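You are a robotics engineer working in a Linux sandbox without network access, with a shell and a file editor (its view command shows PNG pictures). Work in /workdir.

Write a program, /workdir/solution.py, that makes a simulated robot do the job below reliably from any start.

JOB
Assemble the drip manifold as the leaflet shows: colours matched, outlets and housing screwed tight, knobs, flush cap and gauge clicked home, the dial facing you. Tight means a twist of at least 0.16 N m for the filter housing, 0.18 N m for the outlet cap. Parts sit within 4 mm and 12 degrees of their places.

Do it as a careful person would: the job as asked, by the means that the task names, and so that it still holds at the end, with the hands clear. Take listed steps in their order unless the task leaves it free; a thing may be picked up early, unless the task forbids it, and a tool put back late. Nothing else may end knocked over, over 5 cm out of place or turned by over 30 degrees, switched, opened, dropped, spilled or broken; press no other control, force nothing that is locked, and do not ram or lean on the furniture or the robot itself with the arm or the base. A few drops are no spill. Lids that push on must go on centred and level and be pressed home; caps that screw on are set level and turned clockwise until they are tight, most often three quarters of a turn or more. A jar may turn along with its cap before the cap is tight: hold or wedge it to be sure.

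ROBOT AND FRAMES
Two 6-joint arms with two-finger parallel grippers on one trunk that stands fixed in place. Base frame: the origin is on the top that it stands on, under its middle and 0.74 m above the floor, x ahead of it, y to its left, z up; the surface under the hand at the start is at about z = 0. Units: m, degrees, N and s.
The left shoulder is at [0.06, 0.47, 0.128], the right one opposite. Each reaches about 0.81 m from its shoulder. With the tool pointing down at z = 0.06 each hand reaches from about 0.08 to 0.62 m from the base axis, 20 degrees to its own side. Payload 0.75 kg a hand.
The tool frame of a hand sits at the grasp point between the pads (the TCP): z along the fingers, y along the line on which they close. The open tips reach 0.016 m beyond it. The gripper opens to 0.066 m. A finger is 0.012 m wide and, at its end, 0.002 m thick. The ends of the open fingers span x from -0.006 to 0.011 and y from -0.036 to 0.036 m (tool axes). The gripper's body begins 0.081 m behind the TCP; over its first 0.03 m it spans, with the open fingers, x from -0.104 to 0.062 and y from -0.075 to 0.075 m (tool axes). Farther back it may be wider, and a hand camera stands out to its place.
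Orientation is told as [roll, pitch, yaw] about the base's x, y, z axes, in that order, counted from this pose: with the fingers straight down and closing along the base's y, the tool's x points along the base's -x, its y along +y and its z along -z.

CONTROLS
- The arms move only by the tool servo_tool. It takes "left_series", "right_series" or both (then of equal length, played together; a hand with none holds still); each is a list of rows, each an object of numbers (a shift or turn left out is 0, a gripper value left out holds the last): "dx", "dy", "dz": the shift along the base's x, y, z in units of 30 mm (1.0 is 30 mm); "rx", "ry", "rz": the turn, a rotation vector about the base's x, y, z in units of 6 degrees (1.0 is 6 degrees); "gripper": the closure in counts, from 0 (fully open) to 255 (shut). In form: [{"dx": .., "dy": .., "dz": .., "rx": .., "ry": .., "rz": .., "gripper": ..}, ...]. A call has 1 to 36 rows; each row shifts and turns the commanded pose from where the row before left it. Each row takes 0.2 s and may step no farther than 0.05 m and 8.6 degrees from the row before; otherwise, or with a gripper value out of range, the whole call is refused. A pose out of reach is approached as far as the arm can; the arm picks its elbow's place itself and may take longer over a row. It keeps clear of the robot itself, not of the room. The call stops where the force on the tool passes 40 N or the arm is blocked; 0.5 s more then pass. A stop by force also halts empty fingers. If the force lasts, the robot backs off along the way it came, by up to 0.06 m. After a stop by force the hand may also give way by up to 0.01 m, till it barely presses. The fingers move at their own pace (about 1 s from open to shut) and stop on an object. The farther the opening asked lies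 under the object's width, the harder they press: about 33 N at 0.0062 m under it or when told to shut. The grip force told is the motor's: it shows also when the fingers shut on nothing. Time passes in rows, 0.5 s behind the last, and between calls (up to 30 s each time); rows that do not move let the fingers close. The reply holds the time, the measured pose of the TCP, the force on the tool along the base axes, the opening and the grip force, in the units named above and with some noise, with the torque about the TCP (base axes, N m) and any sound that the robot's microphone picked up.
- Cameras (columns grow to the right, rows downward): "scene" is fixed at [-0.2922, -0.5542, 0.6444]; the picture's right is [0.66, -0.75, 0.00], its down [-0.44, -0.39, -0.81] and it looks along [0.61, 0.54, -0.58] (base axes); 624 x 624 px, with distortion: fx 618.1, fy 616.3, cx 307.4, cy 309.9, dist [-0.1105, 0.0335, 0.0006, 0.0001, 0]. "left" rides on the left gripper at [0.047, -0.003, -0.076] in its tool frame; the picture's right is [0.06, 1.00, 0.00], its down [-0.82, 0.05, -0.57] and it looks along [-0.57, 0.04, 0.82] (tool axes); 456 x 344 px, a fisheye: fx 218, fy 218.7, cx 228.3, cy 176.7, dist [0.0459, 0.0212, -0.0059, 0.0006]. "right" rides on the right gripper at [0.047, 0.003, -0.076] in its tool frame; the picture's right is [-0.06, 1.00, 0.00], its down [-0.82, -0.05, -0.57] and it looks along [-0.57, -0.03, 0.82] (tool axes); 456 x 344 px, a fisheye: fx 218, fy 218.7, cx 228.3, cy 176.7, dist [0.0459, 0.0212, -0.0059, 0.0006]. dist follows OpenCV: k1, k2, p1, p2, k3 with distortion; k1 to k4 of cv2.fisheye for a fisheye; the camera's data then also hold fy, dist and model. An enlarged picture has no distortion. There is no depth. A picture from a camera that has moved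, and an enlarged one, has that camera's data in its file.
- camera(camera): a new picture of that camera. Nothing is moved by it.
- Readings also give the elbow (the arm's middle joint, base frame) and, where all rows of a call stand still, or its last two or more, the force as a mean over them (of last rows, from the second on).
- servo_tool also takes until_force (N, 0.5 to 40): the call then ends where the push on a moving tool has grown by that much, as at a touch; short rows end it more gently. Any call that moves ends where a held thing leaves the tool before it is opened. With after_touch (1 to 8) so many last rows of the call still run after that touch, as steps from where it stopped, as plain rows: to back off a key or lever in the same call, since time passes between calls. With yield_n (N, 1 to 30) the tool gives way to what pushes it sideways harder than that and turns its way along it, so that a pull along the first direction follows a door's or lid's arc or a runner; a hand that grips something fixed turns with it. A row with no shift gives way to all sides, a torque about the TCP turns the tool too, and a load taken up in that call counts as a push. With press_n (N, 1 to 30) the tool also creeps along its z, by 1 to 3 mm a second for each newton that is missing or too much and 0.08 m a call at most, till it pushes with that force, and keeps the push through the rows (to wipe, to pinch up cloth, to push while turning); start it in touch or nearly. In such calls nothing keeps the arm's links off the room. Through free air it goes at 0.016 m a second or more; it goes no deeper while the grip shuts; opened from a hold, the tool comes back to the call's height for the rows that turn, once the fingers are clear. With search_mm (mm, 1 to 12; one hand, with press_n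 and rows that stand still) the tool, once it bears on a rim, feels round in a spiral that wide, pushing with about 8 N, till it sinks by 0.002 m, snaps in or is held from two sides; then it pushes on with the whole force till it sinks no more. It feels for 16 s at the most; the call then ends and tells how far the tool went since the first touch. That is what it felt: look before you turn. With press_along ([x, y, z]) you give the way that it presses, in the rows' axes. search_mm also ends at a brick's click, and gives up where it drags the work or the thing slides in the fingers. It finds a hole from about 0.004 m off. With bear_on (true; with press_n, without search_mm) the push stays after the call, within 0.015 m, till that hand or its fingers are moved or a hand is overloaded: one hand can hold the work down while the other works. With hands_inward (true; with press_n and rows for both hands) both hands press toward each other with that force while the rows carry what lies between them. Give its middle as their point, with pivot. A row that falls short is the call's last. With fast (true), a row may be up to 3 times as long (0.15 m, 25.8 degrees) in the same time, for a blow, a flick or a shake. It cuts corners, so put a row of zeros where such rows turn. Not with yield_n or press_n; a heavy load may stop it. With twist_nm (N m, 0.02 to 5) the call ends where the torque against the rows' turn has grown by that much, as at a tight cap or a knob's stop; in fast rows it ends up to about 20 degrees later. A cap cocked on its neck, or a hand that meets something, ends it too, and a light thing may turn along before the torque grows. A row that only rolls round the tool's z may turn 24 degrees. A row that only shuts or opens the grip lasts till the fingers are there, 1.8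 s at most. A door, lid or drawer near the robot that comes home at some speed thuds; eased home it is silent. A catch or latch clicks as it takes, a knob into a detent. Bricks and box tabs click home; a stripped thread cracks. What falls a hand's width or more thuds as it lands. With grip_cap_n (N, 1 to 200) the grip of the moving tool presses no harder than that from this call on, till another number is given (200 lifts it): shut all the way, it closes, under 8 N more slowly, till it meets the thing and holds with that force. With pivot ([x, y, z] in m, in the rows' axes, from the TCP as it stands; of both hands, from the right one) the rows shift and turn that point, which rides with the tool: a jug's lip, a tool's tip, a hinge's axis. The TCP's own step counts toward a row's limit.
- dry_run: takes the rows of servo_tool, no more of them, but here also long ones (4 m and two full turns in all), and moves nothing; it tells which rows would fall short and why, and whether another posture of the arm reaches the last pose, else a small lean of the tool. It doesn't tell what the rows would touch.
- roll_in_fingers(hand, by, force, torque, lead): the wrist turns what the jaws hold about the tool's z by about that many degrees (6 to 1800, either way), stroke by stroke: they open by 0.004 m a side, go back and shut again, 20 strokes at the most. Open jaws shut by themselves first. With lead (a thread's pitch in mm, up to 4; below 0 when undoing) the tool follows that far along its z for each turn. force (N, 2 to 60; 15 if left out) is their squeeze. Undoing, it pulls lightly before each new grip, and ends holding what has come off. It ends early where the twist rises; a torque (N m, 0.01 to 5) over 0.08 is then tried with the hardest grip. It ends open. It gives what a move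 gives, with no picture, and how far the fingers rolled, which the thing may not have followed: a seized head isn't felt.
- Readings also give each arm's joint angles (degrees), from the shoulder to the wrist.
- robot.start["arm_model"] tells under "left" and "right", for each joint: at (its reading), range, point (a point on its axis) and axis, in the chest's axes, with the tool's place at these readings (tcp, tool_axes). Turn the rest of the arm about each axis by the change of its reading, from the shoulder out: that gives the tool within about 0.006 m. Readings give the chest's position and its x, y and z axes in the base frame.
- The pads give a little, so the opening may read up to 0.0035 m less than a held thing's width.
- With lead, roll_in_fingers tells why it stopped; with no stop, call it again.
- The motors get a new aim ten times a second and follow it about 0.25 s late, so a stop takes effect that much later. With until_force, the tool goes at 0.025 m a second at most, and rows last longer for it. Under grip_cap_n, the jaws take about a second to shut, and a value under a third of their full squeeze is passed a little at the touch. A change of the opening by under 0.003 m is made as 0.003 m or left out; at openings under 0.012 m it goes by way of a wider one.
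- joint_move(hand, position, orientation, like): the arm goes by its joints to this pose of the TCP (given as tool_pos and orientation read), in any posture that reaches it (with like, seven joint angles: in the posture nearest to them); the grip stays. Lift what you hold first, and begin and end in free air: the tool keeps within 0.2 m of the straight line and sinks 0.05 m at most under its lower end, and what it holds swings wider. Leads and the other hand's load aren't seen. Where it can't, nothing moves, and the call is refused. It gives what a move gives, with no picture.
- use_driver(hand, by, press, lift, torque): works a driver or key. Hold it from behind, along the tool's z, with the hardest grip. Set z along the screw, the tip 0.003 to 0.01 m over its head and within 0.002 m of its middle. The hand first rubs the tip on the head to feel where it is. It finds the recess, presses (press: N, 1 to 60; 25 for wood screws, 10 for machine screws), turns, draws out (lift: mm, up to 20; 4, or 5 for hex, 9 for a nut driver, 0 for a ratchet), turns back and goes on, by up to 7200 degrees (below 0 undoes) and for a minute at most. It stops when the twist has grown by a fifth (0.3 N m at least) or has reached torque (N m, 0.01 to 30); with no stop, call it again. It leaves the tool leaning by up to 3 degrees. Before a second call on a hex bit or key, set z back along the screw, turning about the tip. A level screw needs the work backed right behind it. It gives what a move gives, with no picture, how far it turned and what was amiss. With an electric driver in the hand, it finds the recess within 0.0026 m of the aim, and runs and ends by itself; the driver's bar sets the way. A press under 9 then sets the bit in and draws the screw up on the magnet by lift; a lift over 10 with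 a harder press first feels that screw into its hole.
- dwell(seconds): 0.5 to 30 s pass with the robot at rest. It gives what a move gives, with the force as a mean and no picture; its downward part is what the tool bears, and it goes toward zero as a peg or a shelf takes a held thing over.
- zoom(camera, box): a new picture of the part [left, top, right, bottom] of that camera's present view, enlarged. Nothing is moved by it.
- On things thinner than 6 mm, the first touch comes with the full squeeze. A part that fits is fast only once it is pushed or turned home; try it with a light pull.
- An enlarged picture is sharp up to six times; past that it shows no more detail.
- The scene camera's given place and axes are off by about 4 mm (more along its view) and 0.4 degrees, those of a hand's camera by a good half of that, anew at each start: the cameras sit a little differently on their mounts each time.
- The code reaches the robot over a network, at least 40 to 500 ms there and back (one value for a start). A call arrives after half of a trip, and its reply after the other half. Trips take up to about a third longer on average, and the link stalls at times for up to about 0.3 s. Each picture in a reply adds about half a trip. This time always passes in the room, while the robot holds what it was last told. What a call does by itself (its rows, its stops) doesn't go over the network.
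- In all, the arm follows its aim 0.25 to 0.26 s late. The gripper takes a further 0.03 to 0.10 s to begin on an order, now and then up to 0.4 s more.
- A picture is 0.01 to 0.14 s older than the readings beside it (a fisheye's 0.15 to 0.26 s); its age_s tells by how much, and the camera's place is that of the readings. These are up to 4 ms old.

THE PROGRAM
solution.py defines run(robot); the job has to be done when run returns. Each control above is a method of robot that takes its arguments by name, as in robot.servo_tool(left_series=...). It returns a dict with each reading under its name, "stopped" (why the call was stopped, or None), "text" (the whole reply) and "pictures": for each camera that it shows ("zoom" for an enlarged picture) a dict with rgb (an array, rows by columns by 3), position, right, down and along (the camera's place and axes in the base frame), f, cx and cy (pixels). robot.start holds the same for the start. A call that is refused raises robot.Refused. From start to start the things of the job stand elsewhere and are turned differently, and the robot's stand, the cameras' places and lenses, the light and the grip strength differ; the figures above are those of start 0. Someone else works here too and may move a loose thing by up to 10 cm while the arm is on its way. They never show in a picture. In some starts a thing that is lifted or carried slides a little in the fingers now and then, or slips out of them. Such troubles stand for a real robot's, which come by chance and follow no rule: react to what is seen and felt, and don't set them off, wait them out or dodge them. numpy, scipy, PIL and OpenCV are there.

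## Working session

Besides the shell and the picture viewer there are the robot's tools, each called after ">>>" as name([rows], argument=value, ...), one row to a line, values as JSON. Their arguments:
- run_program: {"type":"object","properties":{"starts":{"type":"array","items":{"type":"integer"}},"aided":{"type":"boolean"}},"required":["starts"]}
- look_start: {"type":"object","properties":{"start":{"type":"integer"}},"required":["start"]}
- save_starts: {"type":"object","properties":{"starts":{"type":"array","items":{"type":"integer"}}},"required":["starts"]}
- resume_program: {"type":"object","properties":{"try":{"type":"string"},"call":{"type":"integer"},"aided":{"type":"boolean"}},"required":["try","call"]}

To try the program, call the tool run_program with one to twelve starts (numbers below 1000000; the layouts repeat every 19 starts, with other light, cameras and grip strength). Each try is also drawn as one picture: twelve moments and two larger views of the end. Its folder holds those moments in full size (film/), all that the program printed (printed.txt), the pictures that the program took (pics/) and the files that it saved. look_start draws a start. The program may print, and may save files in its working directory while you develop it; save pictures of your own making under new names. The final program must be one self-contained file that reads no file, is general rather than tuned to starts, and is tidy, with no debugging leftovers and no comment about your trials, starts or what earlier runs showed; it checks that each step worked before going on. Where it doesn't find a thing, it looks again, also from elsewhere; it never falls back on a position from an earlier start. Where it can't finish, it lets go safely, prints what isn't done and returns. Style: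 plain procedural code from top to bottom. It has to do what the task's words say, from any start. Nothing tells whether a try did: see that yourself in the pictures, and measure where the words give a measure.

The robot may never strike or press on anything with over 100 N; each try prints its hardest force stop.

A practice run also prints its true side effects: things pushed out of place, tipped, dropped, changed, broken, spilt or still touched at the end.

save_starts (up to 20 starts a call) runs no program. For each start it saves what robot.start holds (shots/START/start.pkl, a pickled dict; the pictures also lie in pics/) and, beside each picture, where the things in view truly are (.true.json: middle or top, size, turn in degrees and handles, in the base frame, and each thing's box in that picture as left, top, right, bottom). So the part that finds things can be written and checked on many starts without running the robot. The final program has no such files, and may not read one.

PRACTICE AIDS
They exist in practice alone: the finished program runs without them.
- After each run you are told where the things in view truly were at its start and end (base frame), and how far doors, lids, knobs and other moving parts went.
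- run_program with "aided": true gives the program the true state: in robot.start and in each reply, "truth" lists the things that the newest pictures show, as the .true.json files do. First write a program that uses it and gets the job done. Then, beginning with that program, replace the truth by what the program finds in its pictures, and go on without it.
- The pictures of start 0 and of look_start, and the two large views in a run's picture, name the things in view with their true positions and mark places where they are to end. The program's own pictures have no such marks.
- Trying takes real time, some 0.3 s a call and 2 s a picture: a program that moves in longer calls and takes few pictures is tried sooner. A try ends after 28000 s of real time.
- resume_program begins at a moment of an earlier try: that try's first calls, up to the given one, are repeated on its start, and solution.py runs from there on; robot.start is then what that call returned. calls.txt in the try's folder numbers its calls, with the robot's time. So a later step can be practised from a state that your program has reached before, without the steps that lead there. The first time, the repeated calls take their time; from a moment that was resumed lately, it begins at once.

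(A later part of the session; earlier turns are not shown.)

```bash
cd /workdir; cat src/s7_move* src/s8_plan*
```

```text
# ---------------------------------------------------------------- moving about

# The gripper's rail, its camera, the bracket opposite and the wrist, as boxes in the tool's frame (mm).
HAND_BOXES = [(-25, 25, -75, 75, -105, -81), (30, 62, -12, 12, -95, -68), (-104, -25, -22, 22, -150, -86),
              (-35, 35, -35, 35, -230, -105)]
HAND_BODY = np.array([(x, y, z) for x0, x1, y0, y1, z0, z1 in HAND_BOXES for x in np.linspace(x0, x1, 4)
                      for y in np.linspace(y0, y1, 2 + (y1 - y0) // 20) for z in np.linspace(z0, z1, 3)]) * MM
TIP = 0.016
OVERHEAD = 0.165
RUN_UP = np.array([0.5, 1.2, 1.0, 0.6, 0.8, 0.6]) * DEG
SHOULDER = np.eye(6)[1]


def hand_points(opening):
    """Points on the hand's surface, in the tool's frame."""
    points = [HAND_BODY]
    for hull in FINGER:
        levels = np.array(hull)[::-1]
        z = np.linspace(levels[0, 0], levels[-1, 0], 12)
        width, inner, outer = (np.interp(z, levels[:, 0], column) for column in levels.T[1:])
        points += [np.c_[x * width, side * (opening / 2 / MM + face), z] * MM
                   for x in (-1, 0, 1) for face in (inner, outer) for side in (-1, 1)]
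    return np.vstack(points)


def shape_points(shape):
    """Points on a shape's surface."""
    around = np.arange(8) * np.pi / 4
    ring = np.c_[np.cos(around), np.sin(around)]
    return np.vstack([carry(solid.frame, np.c_[ring if solid.round else ring.round(), np.full(8, z)])
                      for solid in shape for z in (-1, 0, 1)])


def clearance(points, solids, enough=0.012):
    """The least distance between points and solids, as far as it is under what is enough."""
    frames = np.array([solid.frame for solid in solids])
    extent = abs(frames[:, :3, :3]).sum(2) + enough
    near = ((frames[:, :3, 3] + extent > points.min(0)) & (frames[:, :3, 3] - extent < points.max(0))).all(1)
    for number in np.flatnonzero(near):
        halves = norm(frames[number, :3, :3], axis=0)
        local = abs((points - frames[number, :3, 3]) @ (frames[number, :3, :3] / halves))
        beyond = local - halves
        if solids[number].round:
            beyond[:, :2] = (norm(local[:, :2], axis=1) - halves[0])[:, None] * (1, 0) - (0, 1)
        enough = min(enough, (norm(np.maximum(beyond, 0), axis=1) + np.minimum(beyond.max(1), 0)).min())
    return enough


def obstacles(job, but=None):
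    """Everything that stands on the table, except one thing."""
    solids = placed(job.board.shape, true_board(job.errors)) + job.fixtures
    return solids + [solid for thing in job.things if thing is not but and not thing.arm
                     for solid in placed(thing.shape, pose_of(job, thing))]


def grip_row(opening):
    return {'gripper': float(np.clip((0.066 - opening) / 0.00026, 0, 255))}


def set_grip(job, arm, opening):
    servo(job, arm, [grip_row(opening)])
    return job.reply[arm.hand + '_opening']


def within_reach(arm, pose):
    """The pose, drawn in, pushed out or leaned outwards until the arm can take it."""
    outward = unit((pose[:3, 3] - arm.shoulder) * (1, 1, 0))
    for step, (shift, lean) in product(range(40), ((-0.005, 0), (0.005, 0), (0, DEG))):
        tried = moved_to(turned(*np.cross(outward, UP) * lean * step) @ pose, pose[:3, 3] + outward * shift * step)
        if leeway(arm, tried) >= 0:
            return tried
    return pose


def raised(arm, pose, height):
    return within_reach(arm, shifted(z=height) @ pose)


def overhead(arm, pose):
    """The pose, raised until hand and load pass over everything."""
    points = hand_points(0.066)
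    if arm.held:
        points = np.vstack([points, carry(arm.held.pose, shape_points(arm.held.shape))])
    return raised(arm, pose, max(0, OVERHEAD - carry(pose, points)[:, 2].min()))


def upward(arm, pose):
    """Poses on the way from a pose to the height for travelling."""
    top = overhead(arm, pose)
    return [raised(arm, pose, height) for height in np.arange(0.04, top[2, 3] - pose[2, 3] - 0.01, 0.04)] + [top]


def travel(job, arm, goal, opening=None):
    """Goes up, across and down to a pose. The fingers open or close on the way across."""
    job.aim = arm, goal
    for _ in range(3):
        rise, descent = upward(arm, tool_pose(job, arm)), upward(arm, goal)[::-1]
        first, last = joints_for(arm, rise[-1]), joints_for(arm, descent[0])
        shares = np.linspace(0, 1, 2 + int(abs(last - first).max() / (15 * DEG)))[1:-1]
        across = [overhead(arm, pose_for(arm, first + share * (last - first))) for share in shares]
        commands = commands_for(job, arm, [joints_at(job, arm, pose) for pose in rise + across + descent + [goal]])
        rows = rows_through(arm, commands, 0.049) + STILL
        if opening is not None:
            rows[len(rise)] = dict(rows[len(rise)], **grip_row(opening))
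        if servo(job, arm, rows):
            raise Trouble('the %s arm was stopped on its way: %s' % (arm.hand, job.reply['stopped']))
        if not fell_short(job) or is_near(tool_pose(job, arm), goal, 0.025, 10 * DEG):
            return
    raise Trouble('the %s arm cannot get there' % arm.hand)


def approach(job, arm, goal, back=0.02, again=False, stride=0.005):
    """Friction swallows small moves and fast ones scatter. So this one takes a run-up from above and arrives slowly."""
    there = joints_at(job, arm, goal)
    run_up = there - joints_at(job, arm, raised(arm, goal, back))
    run_up = np.where(run_up < -0.3 * RUN_UP, -1, 1) * np.maximum(abs(run_up), RUN_UP)
    lead = joint_state(job, arm)[1] if again else np.where(run_up > 0, PLAY[1], PLAY[0])
    rows = rows_through(arm, commands_for(job, arm, [there - run_up]) + [there - run_up + lead])
    rows.insert(-1, {})
    if servo(job, arm, rows + rows_through(arm, [there - run_up + lead, there + lead], stride) + STILL):
        raise Trouble('the %s hand met something: %s' % (arm.hand, job.reply['stopped']))
    if fell_short(job) and not is_near(tool_pose(job, arm), goal, 0.008, 5 * DEG):
        raise Trouble('the %s hand cannot get there' % arm.hand)


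def dip(job, arm, depth):
    """Lowers the tool a little by the shoulder alone, which keeps it best on its line."""
    joints, lead = joint_state(job, arm)
    angle = depth / norm((tool_pose(job, arm)[:3, 3] - arm.shoulder)[:2]) + max(0, PLAY[1, 1] - lead[1])
    servo(job, arm, rows_through(arm, [joints + lead, joints + lead + SHOULDER * angle], 0.005) + STILL)


def make_way(job, arm):
    """Takes the other arm to its own side."""
    other = job.arms[arm is job.arms[0]]
    if norm(tool_pose(job, other)[:3, 3] - rest_pose(other)[:3, 3]) > 0.05:
        travel(job, other, rest_pose(other))


def rest_pose(arm):
    return pointing((0.31, 0.5 * arm.side, 0.24), 0)
# ---------------------------------------------------------------- planning a move

# How a kind of thing is gripped, standing and otherwise: its width there and the fingertips' height on it (mm).
# A second way is a makeshift for a tight spot.
GRIPS = {'knob': ([(25.8, 3.5)], [(25.8, 8)]), 'insert': ([(25, 18)], [(25, 20.5)]), 'cap': ([(36, 7)], [(36, 12)]),
         'screen': ([(26, 33)], [(26, 33)]), 'housing': ([(46.2, 33)], [(46.2, 35), (9.8, 67)]),
         'flush cap': ([(22, 3.5)], [(22, 8)]), 'gauge': ([(20.4, 38)], [(44, 45), (20, 12.5)]),
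         'marker': ([(4, 79)], [(44, 85)])}
SPINS = [turned(z=spin * DEG) for spin in range(0, 360, 15)]
THIN = 0.005
BENT = 37 * DEG       # with a straighter elbow, the joints' friction alone comes near the force that stops the arm


def grasps_of(thing):
    """Widths, tool poses in the thing's frame, and costs. Flat things are taken by their faces where they stand."""
    upright = is_upright(thing.pose)
    yaws = (0,) if thing.kind in ROUND else (90, -90) if upright else (0, 180)
    for rank, (width, tips) in enumerate(np.array(GRIPS[thing.kind][not upright]) * MM):
        hand = hand_points(width + 0.004)
        leans = np.arange(15, 68, 7.5) if width < THIN else np.arange(-150, 151, 7.5)      # a thin tip stays in view
        ways = list(product(yaws, leans, [0]))
        if thing.kind == 'gauge' and width > 0.04:      # its round case can also be taken askew
            ways += product(yaws, (-90, 90), (-45, -30, -15, 15, 30, 45))
        for yaw, lean, skew in np.array(ways) * DEG:
            height, depth = (tips + 0.006 * abs(np.sin(lean)), 0) if upright else (tips, 0.003)
            grasp = shifted(z=height) @ turned(x=skew) @ pointing((0, 0, 0), yaw, lean) @ shifted(z=depth - TIP)
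            if clearance(carry(grasp, hand), thing.shape) > 0:
                yield width, grasp, 8 * rank + 4 * abs(skew)


def alike(thing, pose):
    """The poses in which a thing looks the same and can be gripped with the fingers level."""
    if thing.kind not in ROUND:
        return [pose]
    return [pose @ spin for spin in (SPINS if abs(pose[2, 2]) > 0.9 else SPINS[::12])]


def above_table(tool):
    """The pose, raised if need be so that the fingertips stay off the table."""
    lowest = carry(tool, [(-0.006, 0, TIP), (0.006, 0, TIP)])[:, 2].min()
    return shifted(z=max(0, 0.001 - lowest)) @ tool


def in_range(arm, tool, entry, bent=0.0):
    """Whether the arm reaches a pose, and the same so much higher, with a little to spare."""
    spare = unit((tool[:3, 3] - arm.shoulder) * (1, 1, 0)) * 0.005 + (0, 0, entry)
    return min(leeway(arm, tool), leeway(arm, shifted(*spare) @ tool)) > 0 and joints_for(arm, tool)[2] > bent


def room_for(arm, solids, tool, hand):
    """The least room that the hand has on its way down to a pose."""
    points = np.vstack([carry(raised(arm, tool, height), hand) for height in (0, 0.03, 0.07, 0.12)])
    return min(clearance(points, solids), carry(tool, HAND_BODY)[:, 2].min() - 0.006)


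def room_in_turning(arm, solids, start, end, grasp, hand):
    """The least room that the hand has while it turns a thing on the spot."""
    tools = [turned_about(start, angle) @ start @ grasp for angle in np.linspace(0, difference(start, end)[5], 8)]
    if min(leeway(arm, tool) for tool in tools) < 0 or np.ptp([joints_for(arm, tool)[5] for tool in tools]) > np.pi:
        return 0.0
    return min(clearance(carry(tool, hand), solids) for tool in tools)


def cost_of_room(room):
    return ((0.012 - room) / 0.003) ** 2 if room > 0.0015 else np.inf


def free_turn(arm, solids, seat, grasp, hand):
    """How far the hand can go round a seat's axis from a grasp: back (below zero) and clockwise."""
    limits = []
    for sense in (-1, 1):
        for angle in np.arange(10, 310, 10) * sense * DEG:
            tool = turned_about(seat, angle) @ seat @ grasp
            if (not in_range(arm, tool, 0.01, BENT) or sense * joints_for(arm, tool)[5] > 152 * DEG
                    or clearance(carry(tool, hand), solids) < 0.003):
                break
        limits.append(angle - sense * 10 * DEG)
    return limits


def best_frame(arm, solids, frames, grasp, hand, place=None):
    """The cost of the best of several poses for a thing in this grasp, and that pose."""
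    entry, bent = (place.entry + 0.008, BENT) if place else (0.02, 0)
    options, best = [], (np.inf, None)
    for frame in frames:
        tool = above_table(frame @ grasp)
        if tilt_of(tool) < 67 * DEG and in_range(arm, tool, entry, bent):
            joints = joints_for(arm, tool)
            facing = place.view * angle_between(tool[:3, 0] * (1, 1, 0), place.camera) if place else 0.6 * joints[5]
            failures = sum(is_near(moved_to(failed, failed[:3, 3] * (1, 1, 0) + tool[:3, 3] * UP), tool, 0.03, 25 * DEG)
                           for failed in arm.failed)
            cost = (tilt_of(tool) / (15 * DEG)) ** 2 + abs(facing) + 0.5 * abs(joints[3]) + 2 * failures ** 2
            options.append((cost, frame, tool))
    for cost, frame, tool in sorted(options, key=lambda option: option[0]):
        if cost >= best[0]:
            break
        cost += cost_of_room(room_for(arm, solids, tool, hand))
        if cost < best[0]:
            best = cost, frame
    if place and place.twist and best[0] < np.inf:
        back, forth = free_turn(arm, solids, best[1], grasp, hand)
        return best[0] + (200 * DEG / (forth - back + DEG)) ** 2, best[1]
    return best


def plan_move(job, arms, thing, frames, place=None):
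    """The best arm and grasp for taking a thing to one of these poses, if there is any."""
    def least_cost(grip):
        return grip[2] + sum((tilt_of(frame @ grip[1]) / (15 * DEG)) ** 2 for frame in (pose, frames[0]))

    solids, pose, best = obstacles(job, thing), pose_of(job, thing), None
    for width, grasp, awkward in sorted(grasps_of(thing), key=least_cost):
        if least_cost((width, grasp, awkward)) > (best.cost if best else 42):
            break
        for arm, gap in product(arms, (0.02, 0.012)):
            opening = min(width + gap, 0.066)
            leaving = hand_points(min(width + 0.011, 0.066))
            cost, start = best_frame(arm, solids, alike(thing, pose), grasp, hand_points(opening),
                                     place if thing.base is job.board else None)
            more, end = best_frame(arm, solids, frames, grasp, leaving, place) if cost < np.inf else (np.inf, None)
            cost += more + awkward + 2 * (gap < 0.02)
            if cost < np.inf and thing.base is job.board:
                cost += cost_of_room(room_in_turning(arm, solids, start, end, grasp, leaving))
            if cost < (best.cost if best else np.inf):
                best = Record(cost=cost, arm=arm, thing=thing, grasp=grasp, start=start, end=end, width=width,
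                              opening=opening, room=room_for(arm, solids, end @ grasp, leaving),
                              tilt=tilt_of(end @ grasp))
    return best


def free_spots(job, thing, arm):
    """Spots on the table with room round them and within an arm's easy reach, the best first."""
    solids, spots = obstacles(job, thing), []
    here = pose_of(job, thing)[:3, 3]
    near = here if norm((here - arm.shoulder)[:2]) < 0.5 else (0.22, 0)
    for x in np.arange(0.1, 0.5, 0.02):
        for y in np.arange(-0.4, 0.41, 0.02):
            if 0.24 < np.hypot(x - arm.shoulder[0], y - arm.shoulder[1]) < 0.55:
                room = clearance(np.array([(x, y, 0.01), (x, y, 0.06)]), solids, 0.07)
                if room > 0.035:
                    spots.append((np.hypot(x - near[0], y - near[1]) - 3 * room, x, y))
    return [shifted(x, y) for _, x, y in sorted(spots)]


def mounting_grasps(thing, tilt):
    """The grasps for mounting a thing that rests at this tilt: from above, or, if it lies, aslant by its upper end."""
    grasps = grasps_of(new_thing(thing.kind, thing.colour, turned(y=tilt * DEG)))
    return [(width, grasp) for width, grasp, awkward in grasps
            if abs(tilt_of(grasp) - 45 * DEG * bool(tilt)) < DEG and not awkward]


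def plan_setting_down(job, thing, arm, tilt):
    """A move to a spot from which this arm can take the thing on."""
    def handy(frame):
        return any(best_frame(arm, solids, alike(thing, frame), grasp, hand_points(min(width + 0.02, 0.066)))[0]
                   < (20 if tilt else 3) for width, grasp in onward)

    rest, solids, plans = resting(thing.shape, turned(y=tilt * DEG)), obstacles(job, thing), []
    onward, turn = mounting_grasps(thing, tilt), abs(np.arccos(pose_of(job, thing)[2, 2]) - abs(tilt) * DEG)
    for rank, spot in enumerate(free_spots(job, thing, arm)[5 * max(thing.moves - 1, 0)::4][:12]):
        frames = [spot @ spin @ rest for spin in SPINS]
        frames = list(filter(handy, frames)) if tilt else frames * handy(frames[0])
        plan = plan_move(job, job.arms, thing, frames) if frames else None
        if plan:
            plans.append((plan.cost + rank / 2, rank, plan))
            if plan.room > 0.008 and plan.tilt < 10 * DEG + turn / 2:
                break
    return min(plans)[2] if plans else None
```

```bash
cd /workdir; cat src/s9_handle*
```

```text
# ---------------------------------------------------------------- taking and setting down

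HOVER = 0.06
DOUBTFUL = 0.3


def close_up(job, arm, thing, margin=0.025):
    radius = norm(np.ptp(shape_points(thing.shape), axis=0)) / 2 + margin
    return take_picture(job, arm, middle_of(job, thing), radius)


def holds(job, arm):
    return job.reply[arm.hand + '_opening'] > max(arm.width - 0.009, 0.0005)


def swing_seen(marker, pic):
    """The swing about the fingertips at which the colour of a marker's stem, seen edge-on, ends at its tip."""
    angles = np.arange(-20, 20, 0.1) * DEG
    corner = max((0, -0.007, 0), (0, 0.007, 0), key=lambda point: carry(marker.pose, point)[0])
    swings = [shifted(z=TIP) @ turned(y=angle) @ shifted(z=-TIP) for angle in angles]
    pixels = pixels_of(pic, [carry(pic['tool'] @ swing @ marker.pose, corner) for swing in swings])
    tint = np.array(COLOURS[marker.colour])
    amount = colours_at(pic, pixels[None])[0] @ unit(tint - tint.mean())
    fall = (amount[:-8] - amount[8:]) * (in_view(pic, pixels) * np.exp(-(angles / (15 * DEG)) ** 2))[4:-4]
    DEV.log('swing', angles[fall.argmax() + 4] / DEG, fall.max())  #D
    return swings[fall.argmax() + 4] if fall.max() > 15 else np.eye(4)


def check_in_hand(job, arm, pic):
    """Makes sure that the held thing is still in the fingers, and measures how it sits there."""
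    def fitted(shifts, turns, drop=0.0):
        pose = shifted(z=-drop) @ pic['tool'] @ thing.pose
        doubt = spread(shifts, turns, inv(pose) @ pic['tool'] @ shifted(z=TIP))
        return find_shape(pic, thing.shape, pose, backdrop_for(job, thing), doubt)

    thing, edge_on = arm.held, arm.width < THIN
    if not holds(job, arm):
        raise Trouble('the %s has left the fingers' % thing.kind)
    usual = (2, 0.7, 2), (0.3, 0.3 if thing.kind in ROUND else 2, 0.3)
    fit = fitted((0.02, 0.7, 0.02), (0.3, 0.01, 0.3)) if edge_on else fitted(*usual)
    if fit.match < 0.4 and not edge_on:      # it may have slid or swung
        others = [fitted((6, 1, 6), (1, 8, 1))] + [fitted(*usual, drop * MM) for drop in (5, 10, 15, 20)]
        DEV.log('slid?', fit.match, [other.match for other in others], [other.count for other in others])  #D
        better = [other for other in others if other.match > max(0.5, fit.match + 0.2) and other.count > 25]
        fit = max(better + [fit], key=lambda other: other.match)
    DEV.case(job, arm, pic, 'hand ' + thing.kind); DEV.keep(pic); DEV.show(pic, 'hand ' + thing.kind)  #D
    if fit.match > 0.3:
        thing.pose = inv(pic['tool']) @ fit.pose
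    if edge_on:
        thing.pose = swing_seen(thing, pic) @ thing.pose
    DEV.log('in hand', to_twist(thing.pose @ arm.grasp) / np.r_[[MM] * 3, [DEG] * 3], 'match', fit.match, fit.count)  #D


def shut_on(job, arm, thing, frame):
    """Shuts the fingers on a thing that stands at this pose."""
    width = set_grip(job, arm, 0)
    DEV.state(job, arm, 'shut')  #D
    if not max(arm.width - 0.005, 0.0005) < width < arm.width + 0.003:
        raise Trouble('the fingers did not get hold of the %s' % thing.kind)
    pose = inv(tool_pose(job, arm)) @ frame
    thing.pose = shifted(y=-carry(pose, arm.grasp[:3, 3])[1]) @ pose
    thing.arm, thing.base, arm.held = arm, None, thing


def look_closely(job, arm, thing, first):
    """Measures where a thing is, and makes sure that it is what it was taken for: less strictly after failures."""
    pic = close_up(job, arm, thing, 0.05 if thing.base else 0.025)
    DEV.case(job, arm, pic, 'look ' + thing.kind, i=job.things.index(thing))  #D
    if thing.base is job.board:
        return sight_board(job, arm, pic) or sight_board_again(job, arm, take_picture(job, arm))
    match, lenience = refine(job, pic, thing.base or thing, 3 if first else 2), 0.93 ** job.failures
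    sort_pixels(arm, pic)
    value, seen = likeness(pic, thing.shape, pose_of(job, thing))
    DEV.show(pic, 'look ' + thing.kind); DEV.log('look', match, 'likeness', value, seen)  #D
    if first and match < 0.25 * lenience or seen > 0.3 and value < (0.4 if thing.base else 0.72 if first else 0.58) * lenience:
        raise Trouble('what was taken for the %s does not look like it' % thing.kind)


def grip(job, plan):
    """Grips a thing as planned. Should that fail, the thing is left in doubt, to be looked for again."""
    arm, thing, seated = plan.arm, plan.thing, plan.thing.base is job.board
    thing.pose = thing.pose @ inv(pose_of(job, thing)) @ plan.start
    arm.grasp, arm.width = plan.grasp, plan.width
    DEV.log('TAKE', thing.colour, thing.kind, arm.hand, plan.start[:3, 3], 'cost', plan.cost, 'tilts', tilt_of(plan.start @ plan.grasp) / DEG, plan.tilt / DEG, 'room', plan.room / MM, 't', job.reply['clock'])  #D

    def grasp():
        return above_table(pose_of(job, thing) @ plan.grasp)

    make_way(job, arm)
    travel(job, arm, raised(arm, grasp(), HOVER), plan.opening)
    pic = take_picture(job, arm)
    if seated:
        sight_board_again(job, arm, pic)
    elif thing.base:
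        refine(job, pic, thing.base, 8)
    else:
        thing.trust = DOUBTFUL
        scan(job, arm, pic)
    DEV.case(job, arm, pic, 'hover ' + thing.kind); DEV.show(pic, 'hover ' + thing.kind)  #D
    if thing not in job.things or not is_near(pose_of(job, thing), plan.start, 0.025, 25 * DEG):
        raise Trouble('the %s is not where it was' % thing.kind)
    thing.trust = thing.trust if seated else DOUBTFUL
    for attempt in range(5):
        look_closely(job, arm, thing, attempt == 0)
        miss = difference(grasp(), tool_pose(job, arm))
        DEV.log('miss', miss[:3] / MM, miss[3:] / DEG)  #D
        if norm(miss[:2]) < 0.002 + 0.0005 * attempt and abs(miss[2]) < 0.0025 + 0.0002 * attempt:
            break
        if attempt == 4 or attempt == 0 and room_for(arm, obstacles(job, thing), grasp(), hand_points(plan.opening)) < 0:
            raise Trouble('the hand cannot get at the %s' % thing.kind)
        approach(job, arm, shifted(z=0 if attempt else 0.001) @ grasp(), 0.02 if attempt else 0.03, attempt > 0)
    thing.trust -= 0.3
    shut_on(job, arm, thing, pose_of(job, thing))
    thing.trust = 1.0


def lift(job, arm):
    follow(job, arm, [raised(arm, tool_pose(job, arm), height) for height in (0.015, 0.03, 0.05)], 0.02)
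    check_in_hand(job, arm, close_up(job, arm, arm.held))


def loosen(job, arm, base, pose):
    """Opens the fingers round the held thing, which then rests in a base, or on the table, at this pose."""
    thing = arm.held
    relax(job, arm)
    thing.arm, thing.base, thing.pose, arm.held = None, base, pose, None
    set_grip(job, arm, arm.width + 0.011)


def withdraw(job, arm):
    follow(job, arm, [raised(arm, tool_pose(job, arm), height) for height in (0.015, 0.035, HOVER)], 0.025)


def set_down(job, arm, frame):
    """Lowers the held thing on to the table and lets go of it there."""
    thing = arm.held
    travel(job, arm, raised(arm, frame @ inv(thing.pose), 0.04))
    check_in_hand(job, arm, close_up(job, arm, thing))
    approach(job, arm, shifted(z=0.004) @ within_reach(arm, frame @ inv(thing.pose)), 0.025)
    dip(job, arm, pose_of(job, thing)[2, 3] - frame[2, 3] + 0.004)
    DEV.state(job, arm, 'down', (pose_of(job, thing)[:3, 3] - frame[:3, 3]) / MM)  #D
    loosen(job, arm, None, moved_to(frame, np.r_[pose_of(job, thing)[:2, 3], frame[2, 3]]))
    thing.trust = 0.8
    withdraw(job, arm)


# ---------------------------------------------------------------- putting a part in

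def seat_of(job, place):
    return true_board(job.errors) @ place.frame


def offset_from(job, place):
    """Where the part's lower end is, told from where it belongs."""
    return pose_of(job, place.thing)[:3, 3] - seat_of(job, place)[:3, 3]


def over_seat(job, arm, place, height):
    """The tool's pose that holds its load so high over the seat."""
    return within_reach(arm, shifted(z=height) @ seat_of(job, place) @ inv(arm.held.pose))


def line_up(job, arm, place, height, tolerance):
    """Brings the held thing closely over its place, by what one picture shows of both."""
    for attempt in range(6):
        approach(job, arm, over_seat(job, arm, place, height + (0.0045 if attempt else 0.007)), again=attempt > 0)
        if attempt in (0, 3):
            pic = take_picture(job, arm, carry(seat_of(job, place), (0, 0, height + 0.01)), 0.06)
            sight_board(job, arm, pic)
            DEV.keep(pic)  #D
            check_in_hand(job, arm, pic)
        DEV.log('line up', offset_from(job, place) / MM - (0, 0, height / MM))  #D
        if norm(offset_from(job, place)[:2]) < tolerance * (1 + attempt / 6):
            return
    if norm(offset_from(job, place)[:2]) > 0.004:
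        raise Trouble('the %s cannot be brought over its place' % place.kind)


def scribble(job, arm, size):
    """Rubs the held thing quickly to and fro with the wrist, and sweeps it slowly across that."""
    joints, lead = joint_state(job, arm)
    tool = tool_pose(job, arm)
    ends = np.array([(pose_for(arm, joints + step) @ arm.held.pose)[:3, 3] for step in np.eye(7, 6, -1) * 1e-6])
    slopes = (ends[1:] - ends[0]).T / 1e-6 * (1, 1, 0, 1, 1, 0)
    along = unit(np.cross(tool[:3, 2], UP) if tilt_of(tool) > 20 * DEG else (ends[0] - arm.shoulder) * (1, 1, 0))
    slack = 0.0013 + 1.2 * GIVE @ (along @ slopes) ** 2
    rub = np.r_[0, 0, 0, np.linalg.pinv(slopes[:2, 3:5]) @ along[:2], 0] * (size + slack)
    sweep = np.linalg.pinv(slopes) @ np.cross(along, UP) * (size + 0.0013)
    shares = np.interp(range(33), (0, 8, 24, 32), (0, 1, -1, 0))
    commands, drag = [], 0
    for row, (share, step) in enumerate(zip(shares, np.diff(shares, prepend=0))):
        drag = np.clip(drag + 6 * step * sweep[1], PLAY[0, 1] - PLAY[1, 1], 0) * (row < 32)
        commands.append(joints + lead + rub * np.sin(row * np.pi / 2) + sweep * share + SHOULDER * drag)
    servo(job, arm, rows_through(arm, commands) + STILL)


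def sink(job, arm, place, firmly=False):
    """Lowers the held thing till it is in. If it catches on a rim, feels for the way, lightly at first."""
    height = aim = offset_from(job, place)[2]
    sizes = [0.001, 0.002, 0.0035]
    while height > place.inside and not has_clicked(job):
        if height - aim < 0.003:
            step = min(max(height - place.mouth + 0.003, 0.004), 0.008) if height > place.mouth - 0.007 else 0.006
            dip(job, arm, step)
            aim = min(aim, height + 0.003) - step
            DEV.state(job, arm, 'dip', offset_from(job, place) / MM, 'aim', aim / MM)  #D
        elif sizes:
            scribble(job, arm, sizes.pop(0))
            DEV.state(job, arm, 'scribbled', offset_from(job, place) / MM)  #D
        elif firmly:
            servo(job, arm, STILL * 3, press_n=8, press_along=DOWN, search_mm=4)
            DEV.state(job, arm, 'searched', offset_from(job, place) / MM)  #D
            aim, firmly = offset_from(job, place)[2], False
        else:
            return False
        height = offset_from(job, place)[2]
    if height - aim < 0.003 and not place.click:
        dip(job, arm, 0.005)
    DEV.state(job, arm, 'sunk', offset_from(job, place) / MM)  #D
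    return True


def put_in(job, arm, place):
    """Carries the held thing to its place and lowers it in."""
    travel(job, arm, raised(arm, over_seat(job, arm, place, place.entry), 0.03))
    job.heard, place.turned = '', 0.0
    DEV.checkpoint(job, 'over ' + place.kind)  #D
    for attempt in range(3):
        sight_board_again(job, arm, take_picture(job, arm))
        if place.entry > place.mouth:
            line_up(job, arm, place, place.entry, 0.0025)
        line_up(job, arm, place, place.mouth, 0.001)
        sunk = sink(job, arm, place, attempt > 0)
        allow_for_sliding(job)
        if sunk:
            return
        relax(job, arm)
        follow(job, arm, [raised(arm, tool_pose(job, arm), 0.02)], 0.02)
        DEV.state(job, arm, 'risen')  #D
        if place.twist and job.reply[arm.hand + '_ft_force'][2] < -14:      # its thread holds it, so it is in after all
            return dip(job, arm, 0.02)
        follow(job, arm, [over_seat(job, arm, place, place.entry + 0.015)], 0.02)
    raise Trouble('the %s would not go in' % place.kind)


# ---------------------------------------------------------------- making it fast

PITCH, THREAD = 0.002, 0.0062
TIGHT = 0.3           # N m, which leaves room for the error of the reading


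def has_clicked(job):
    return 'snap' in job.heard or 'click' in job.heard


def press(job, arm, forces):
    """Presses straight down, ever harder, till something clicks. Tells whether it did."""
    for force in forces:
        if not has_clicked(job):
            servo(job, arm, STILL * 12, press_n=force, press_along=DOWN)
            DEV.state(job, arm, 'pressed', force, job.heard)  #D
    return has_clicked(job)


def press_on_top(job, arm, place):
    """Presses a part home with the shut fingertips. Tells whether it clicked."""
    top = shape_points(place.thing.shape)[:, 2].max()
    over = moved_to(tool_pose(job, arm), carry(pose_of(job, place.thing), (0, 0, top + 0.006))) @ shifted(z=-TIP)
    set_grip(job, arm, 0.004)
    for attempt in range(2):
        approach(job, arm, over, again=attempt > 0)
    dip(job, arm, 0.008)
    clicked = press(job, arm, (20, 26, 30))
    relax(job, arm)
    withdraw(job, arm)
    set_grip(job, arm, 0.066)
    return clicked


def go_round(job, arm, place, angle, pitch=0.0, push=0.0, pace=8.3, **options):
    """Turns the hand clockwise about the seat's axis, following a thread. Tells how far it got."""
    tool, seat = tool_pose(job, arm), seat_of(job, place)
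    path = [shifted(z=-pitch * by / (2 * np.pi)) @ turned_about(seat, by) @ tool
            for by in np.linspace(0, angle, 2 + int(abs(angle) / (pace * DEG)))[1:]]
    commands = commands_for(job, arm, [joints_at(job, arm, pose) for pose in path])
    commands[1:] = [command + SHOULDER * push for command in commands[1:]]
    servo(job, arm, rows_through(arm, commands, turn=8.55) + STILL * 2, **options)
    short = -difference(path[-1], tool_pose(job, arm))[5] * np.sign(angle)
    return angle - np.sign(angle) * ((short + 20 * DEG) % (2 * np.pi) - 20 * DEG)


def regrip(job, arm, place, by, height):
    """Lets go of a part in its place, goes round it and grips it again."""
    thing = arm.held
    loosen(job, arm, job.board, place.frame @ shifted(z=height))
    go_round(job, arm, place, by)
    sight_board_again(job, arm, take_picture(job, arm))
    spin = heading((inv(seat_of(job, place)) @ tool_pose(job, arm) @ inv(arm.grasp))[:, 0])
    frame = seat_of(job, place) @ shifted(z=height) @ turned(z=spin)
    for attempt in range(3):
        miss = difference(frame @ arm.grasp, tool_pose(job, arm))
        DEV.log('regrip', miss[:3] / MM, miss[3:] / DEG)  #D
        if norm(miss[:2]) < 0.0025 and abs(miss[2]) < 0.004 and norm(miss[3:]) < 2.5 * DEG:
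            break
        approach(job, arm, frame @ arm.grasp, 0.012, attempt > 0)
    shut_on(job, arm, thing, frame)


def turn_in_place(job, arm, place):
    """Turns a part that sits loosely in its place till it faces the right way, and grips it afresh."""
    for _ in range(3):
        angle = difference(pose_of(job, place.thing), seat_of(job, place))[5]
        DEV.state(job, arm, 'to turn', angle / DEG)  #D
        if abs(angle) < 4 * DEG:
            return
        go_round(job, arm, place, angle, pace=4)
        allow_for_sliding(job)
        regrip(job, arm, place, 0, offset_from(job, place)[2])
    raise Trouble('the %s would not turn' % place.kind)


def screw(job, arm, place):
    """Turns the held part clockwise, stroke by stroke, till it is tight. Tells whether it got tight."""
    hand = hand_points(min(arm.width + 0.011, 0.066))
    back, forth = free_turn(arm, obstacles(job, place.thing), seat_of(job, place), arm.grasp, hand)
    at = 0
    DEV.log('strokes', back / DEG, forth / DEG)  #D
    for _ in range(int(2200 * DEG / max(forth - back, 45 * DEG)) + 1):
        by = go_round(job, arm, place, forth - at, PITCH, 0.3 * DEG, twist_nm=0.25)
        at, place.turned = at + by, place.turned + by
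        DEV.state(job, arm, 'stroke', by / DEG, 'total', place.turned / DEG, offset_from(job, place) / MM, (job.reply['stopped'] or '')[:60])  #D
        if job.reply['stopped'] and place.turned < 1.5 * 360 * DEG:      # too early to be tight, so it is cocked
            by = go_round(job, arm, place, back - at, PITCH)
            at, place.turned = at + by, place.turned + by
            continue
        if job.reply['stopped']:
            at += go_round(job, arm, place, 12 * DEG, pace=2)
            DEV.state(job, arm, 'tightened')  #D
            if job.reply[arm.hand + '_wrist_torque'][2] > TIGHT:
                return True
        regrip(job, arm, place, back - at, max(THREAD - place.turned * PITCH / (2 * np.pi), 0))
        at = back
    return False


def height_seen(job, arm, place):
    """Looks at a part that was put in its place. Tells how high over its seat it is, if it is there at all."""
    thing, pic = place.thing, close_up(job, arm, place.thing, 0.035)
    sight_board(job, arm, pic)
    DEV.case(job, arm, pic, 'check ' + thing.kind, i=job.things.index(thing)); DEV.keep(pic)  #D
    doubt = spread((0.4, 0.4, 3), (0.7, 0.7, 0.01) if thing.kind in ROUND else (0.7, 3, 4))
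    fit = max((fit_shape(pic, thing.shape, shifted(z=height) @ seat_of(job, place), backdrop_for(job, thing), doubt,
                         (16, 12, 8, 6, 4, 3)) for height in (0, 0.005, 0.01)), key=lambda fit: fit.match)
    DEV.keep(pic); DEV.show(pic, 'check ' + thing.kind); DEV.log('check', fit.match, fit.count, to_twist(inv(seat_of(job, place)) @ fit.pose) / np.r_[[MM] * 3, [DEG] * 3])  #D
    return fit.pose[2, 3] - seat_of(job, place)[2, 3] if fit.match > 0.25 else np.inf


def finish(job, arm, place):
    """Clicks or screws home the part that the hand holds in its place, lets go of it and checks it."""
    rests = not (place.twist or place.click)
    fast = rests or (screw(job, arm, place) if place.twist else press(job, arm, (20, 26, 30)))
    allow_for_sliding(job)
    loosen(job, arm, job.board, place.frame)
    height = height_seen(job, arm, place)
    if rests and place.kind in ROUND and height > 0.002:      # a light part may cling to a finger
        dip(job, arm, 0.003)
        set_grip(job, arm, arm.width + 0.03)
        height = height_seen(job, arm, place)
    withdraw(job, arm)
    if rests:
        fast = height < (0.004 if place.kind in ROUND else 0.009) and height_seen(job, arm, place) < 0.012
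    elif place.click and not fast and place.kind in ROUND and height < np.inf:
        fast = press_on_top(job, arm, place)
    place.done = fast
    if not fast:
        place.thing.pose = place.frame @ shifted(z=np.clip(height, 0, place.mouth) if height < np.inf else 0)
        raise Trouble('the %s is not home' % place.kind)
```

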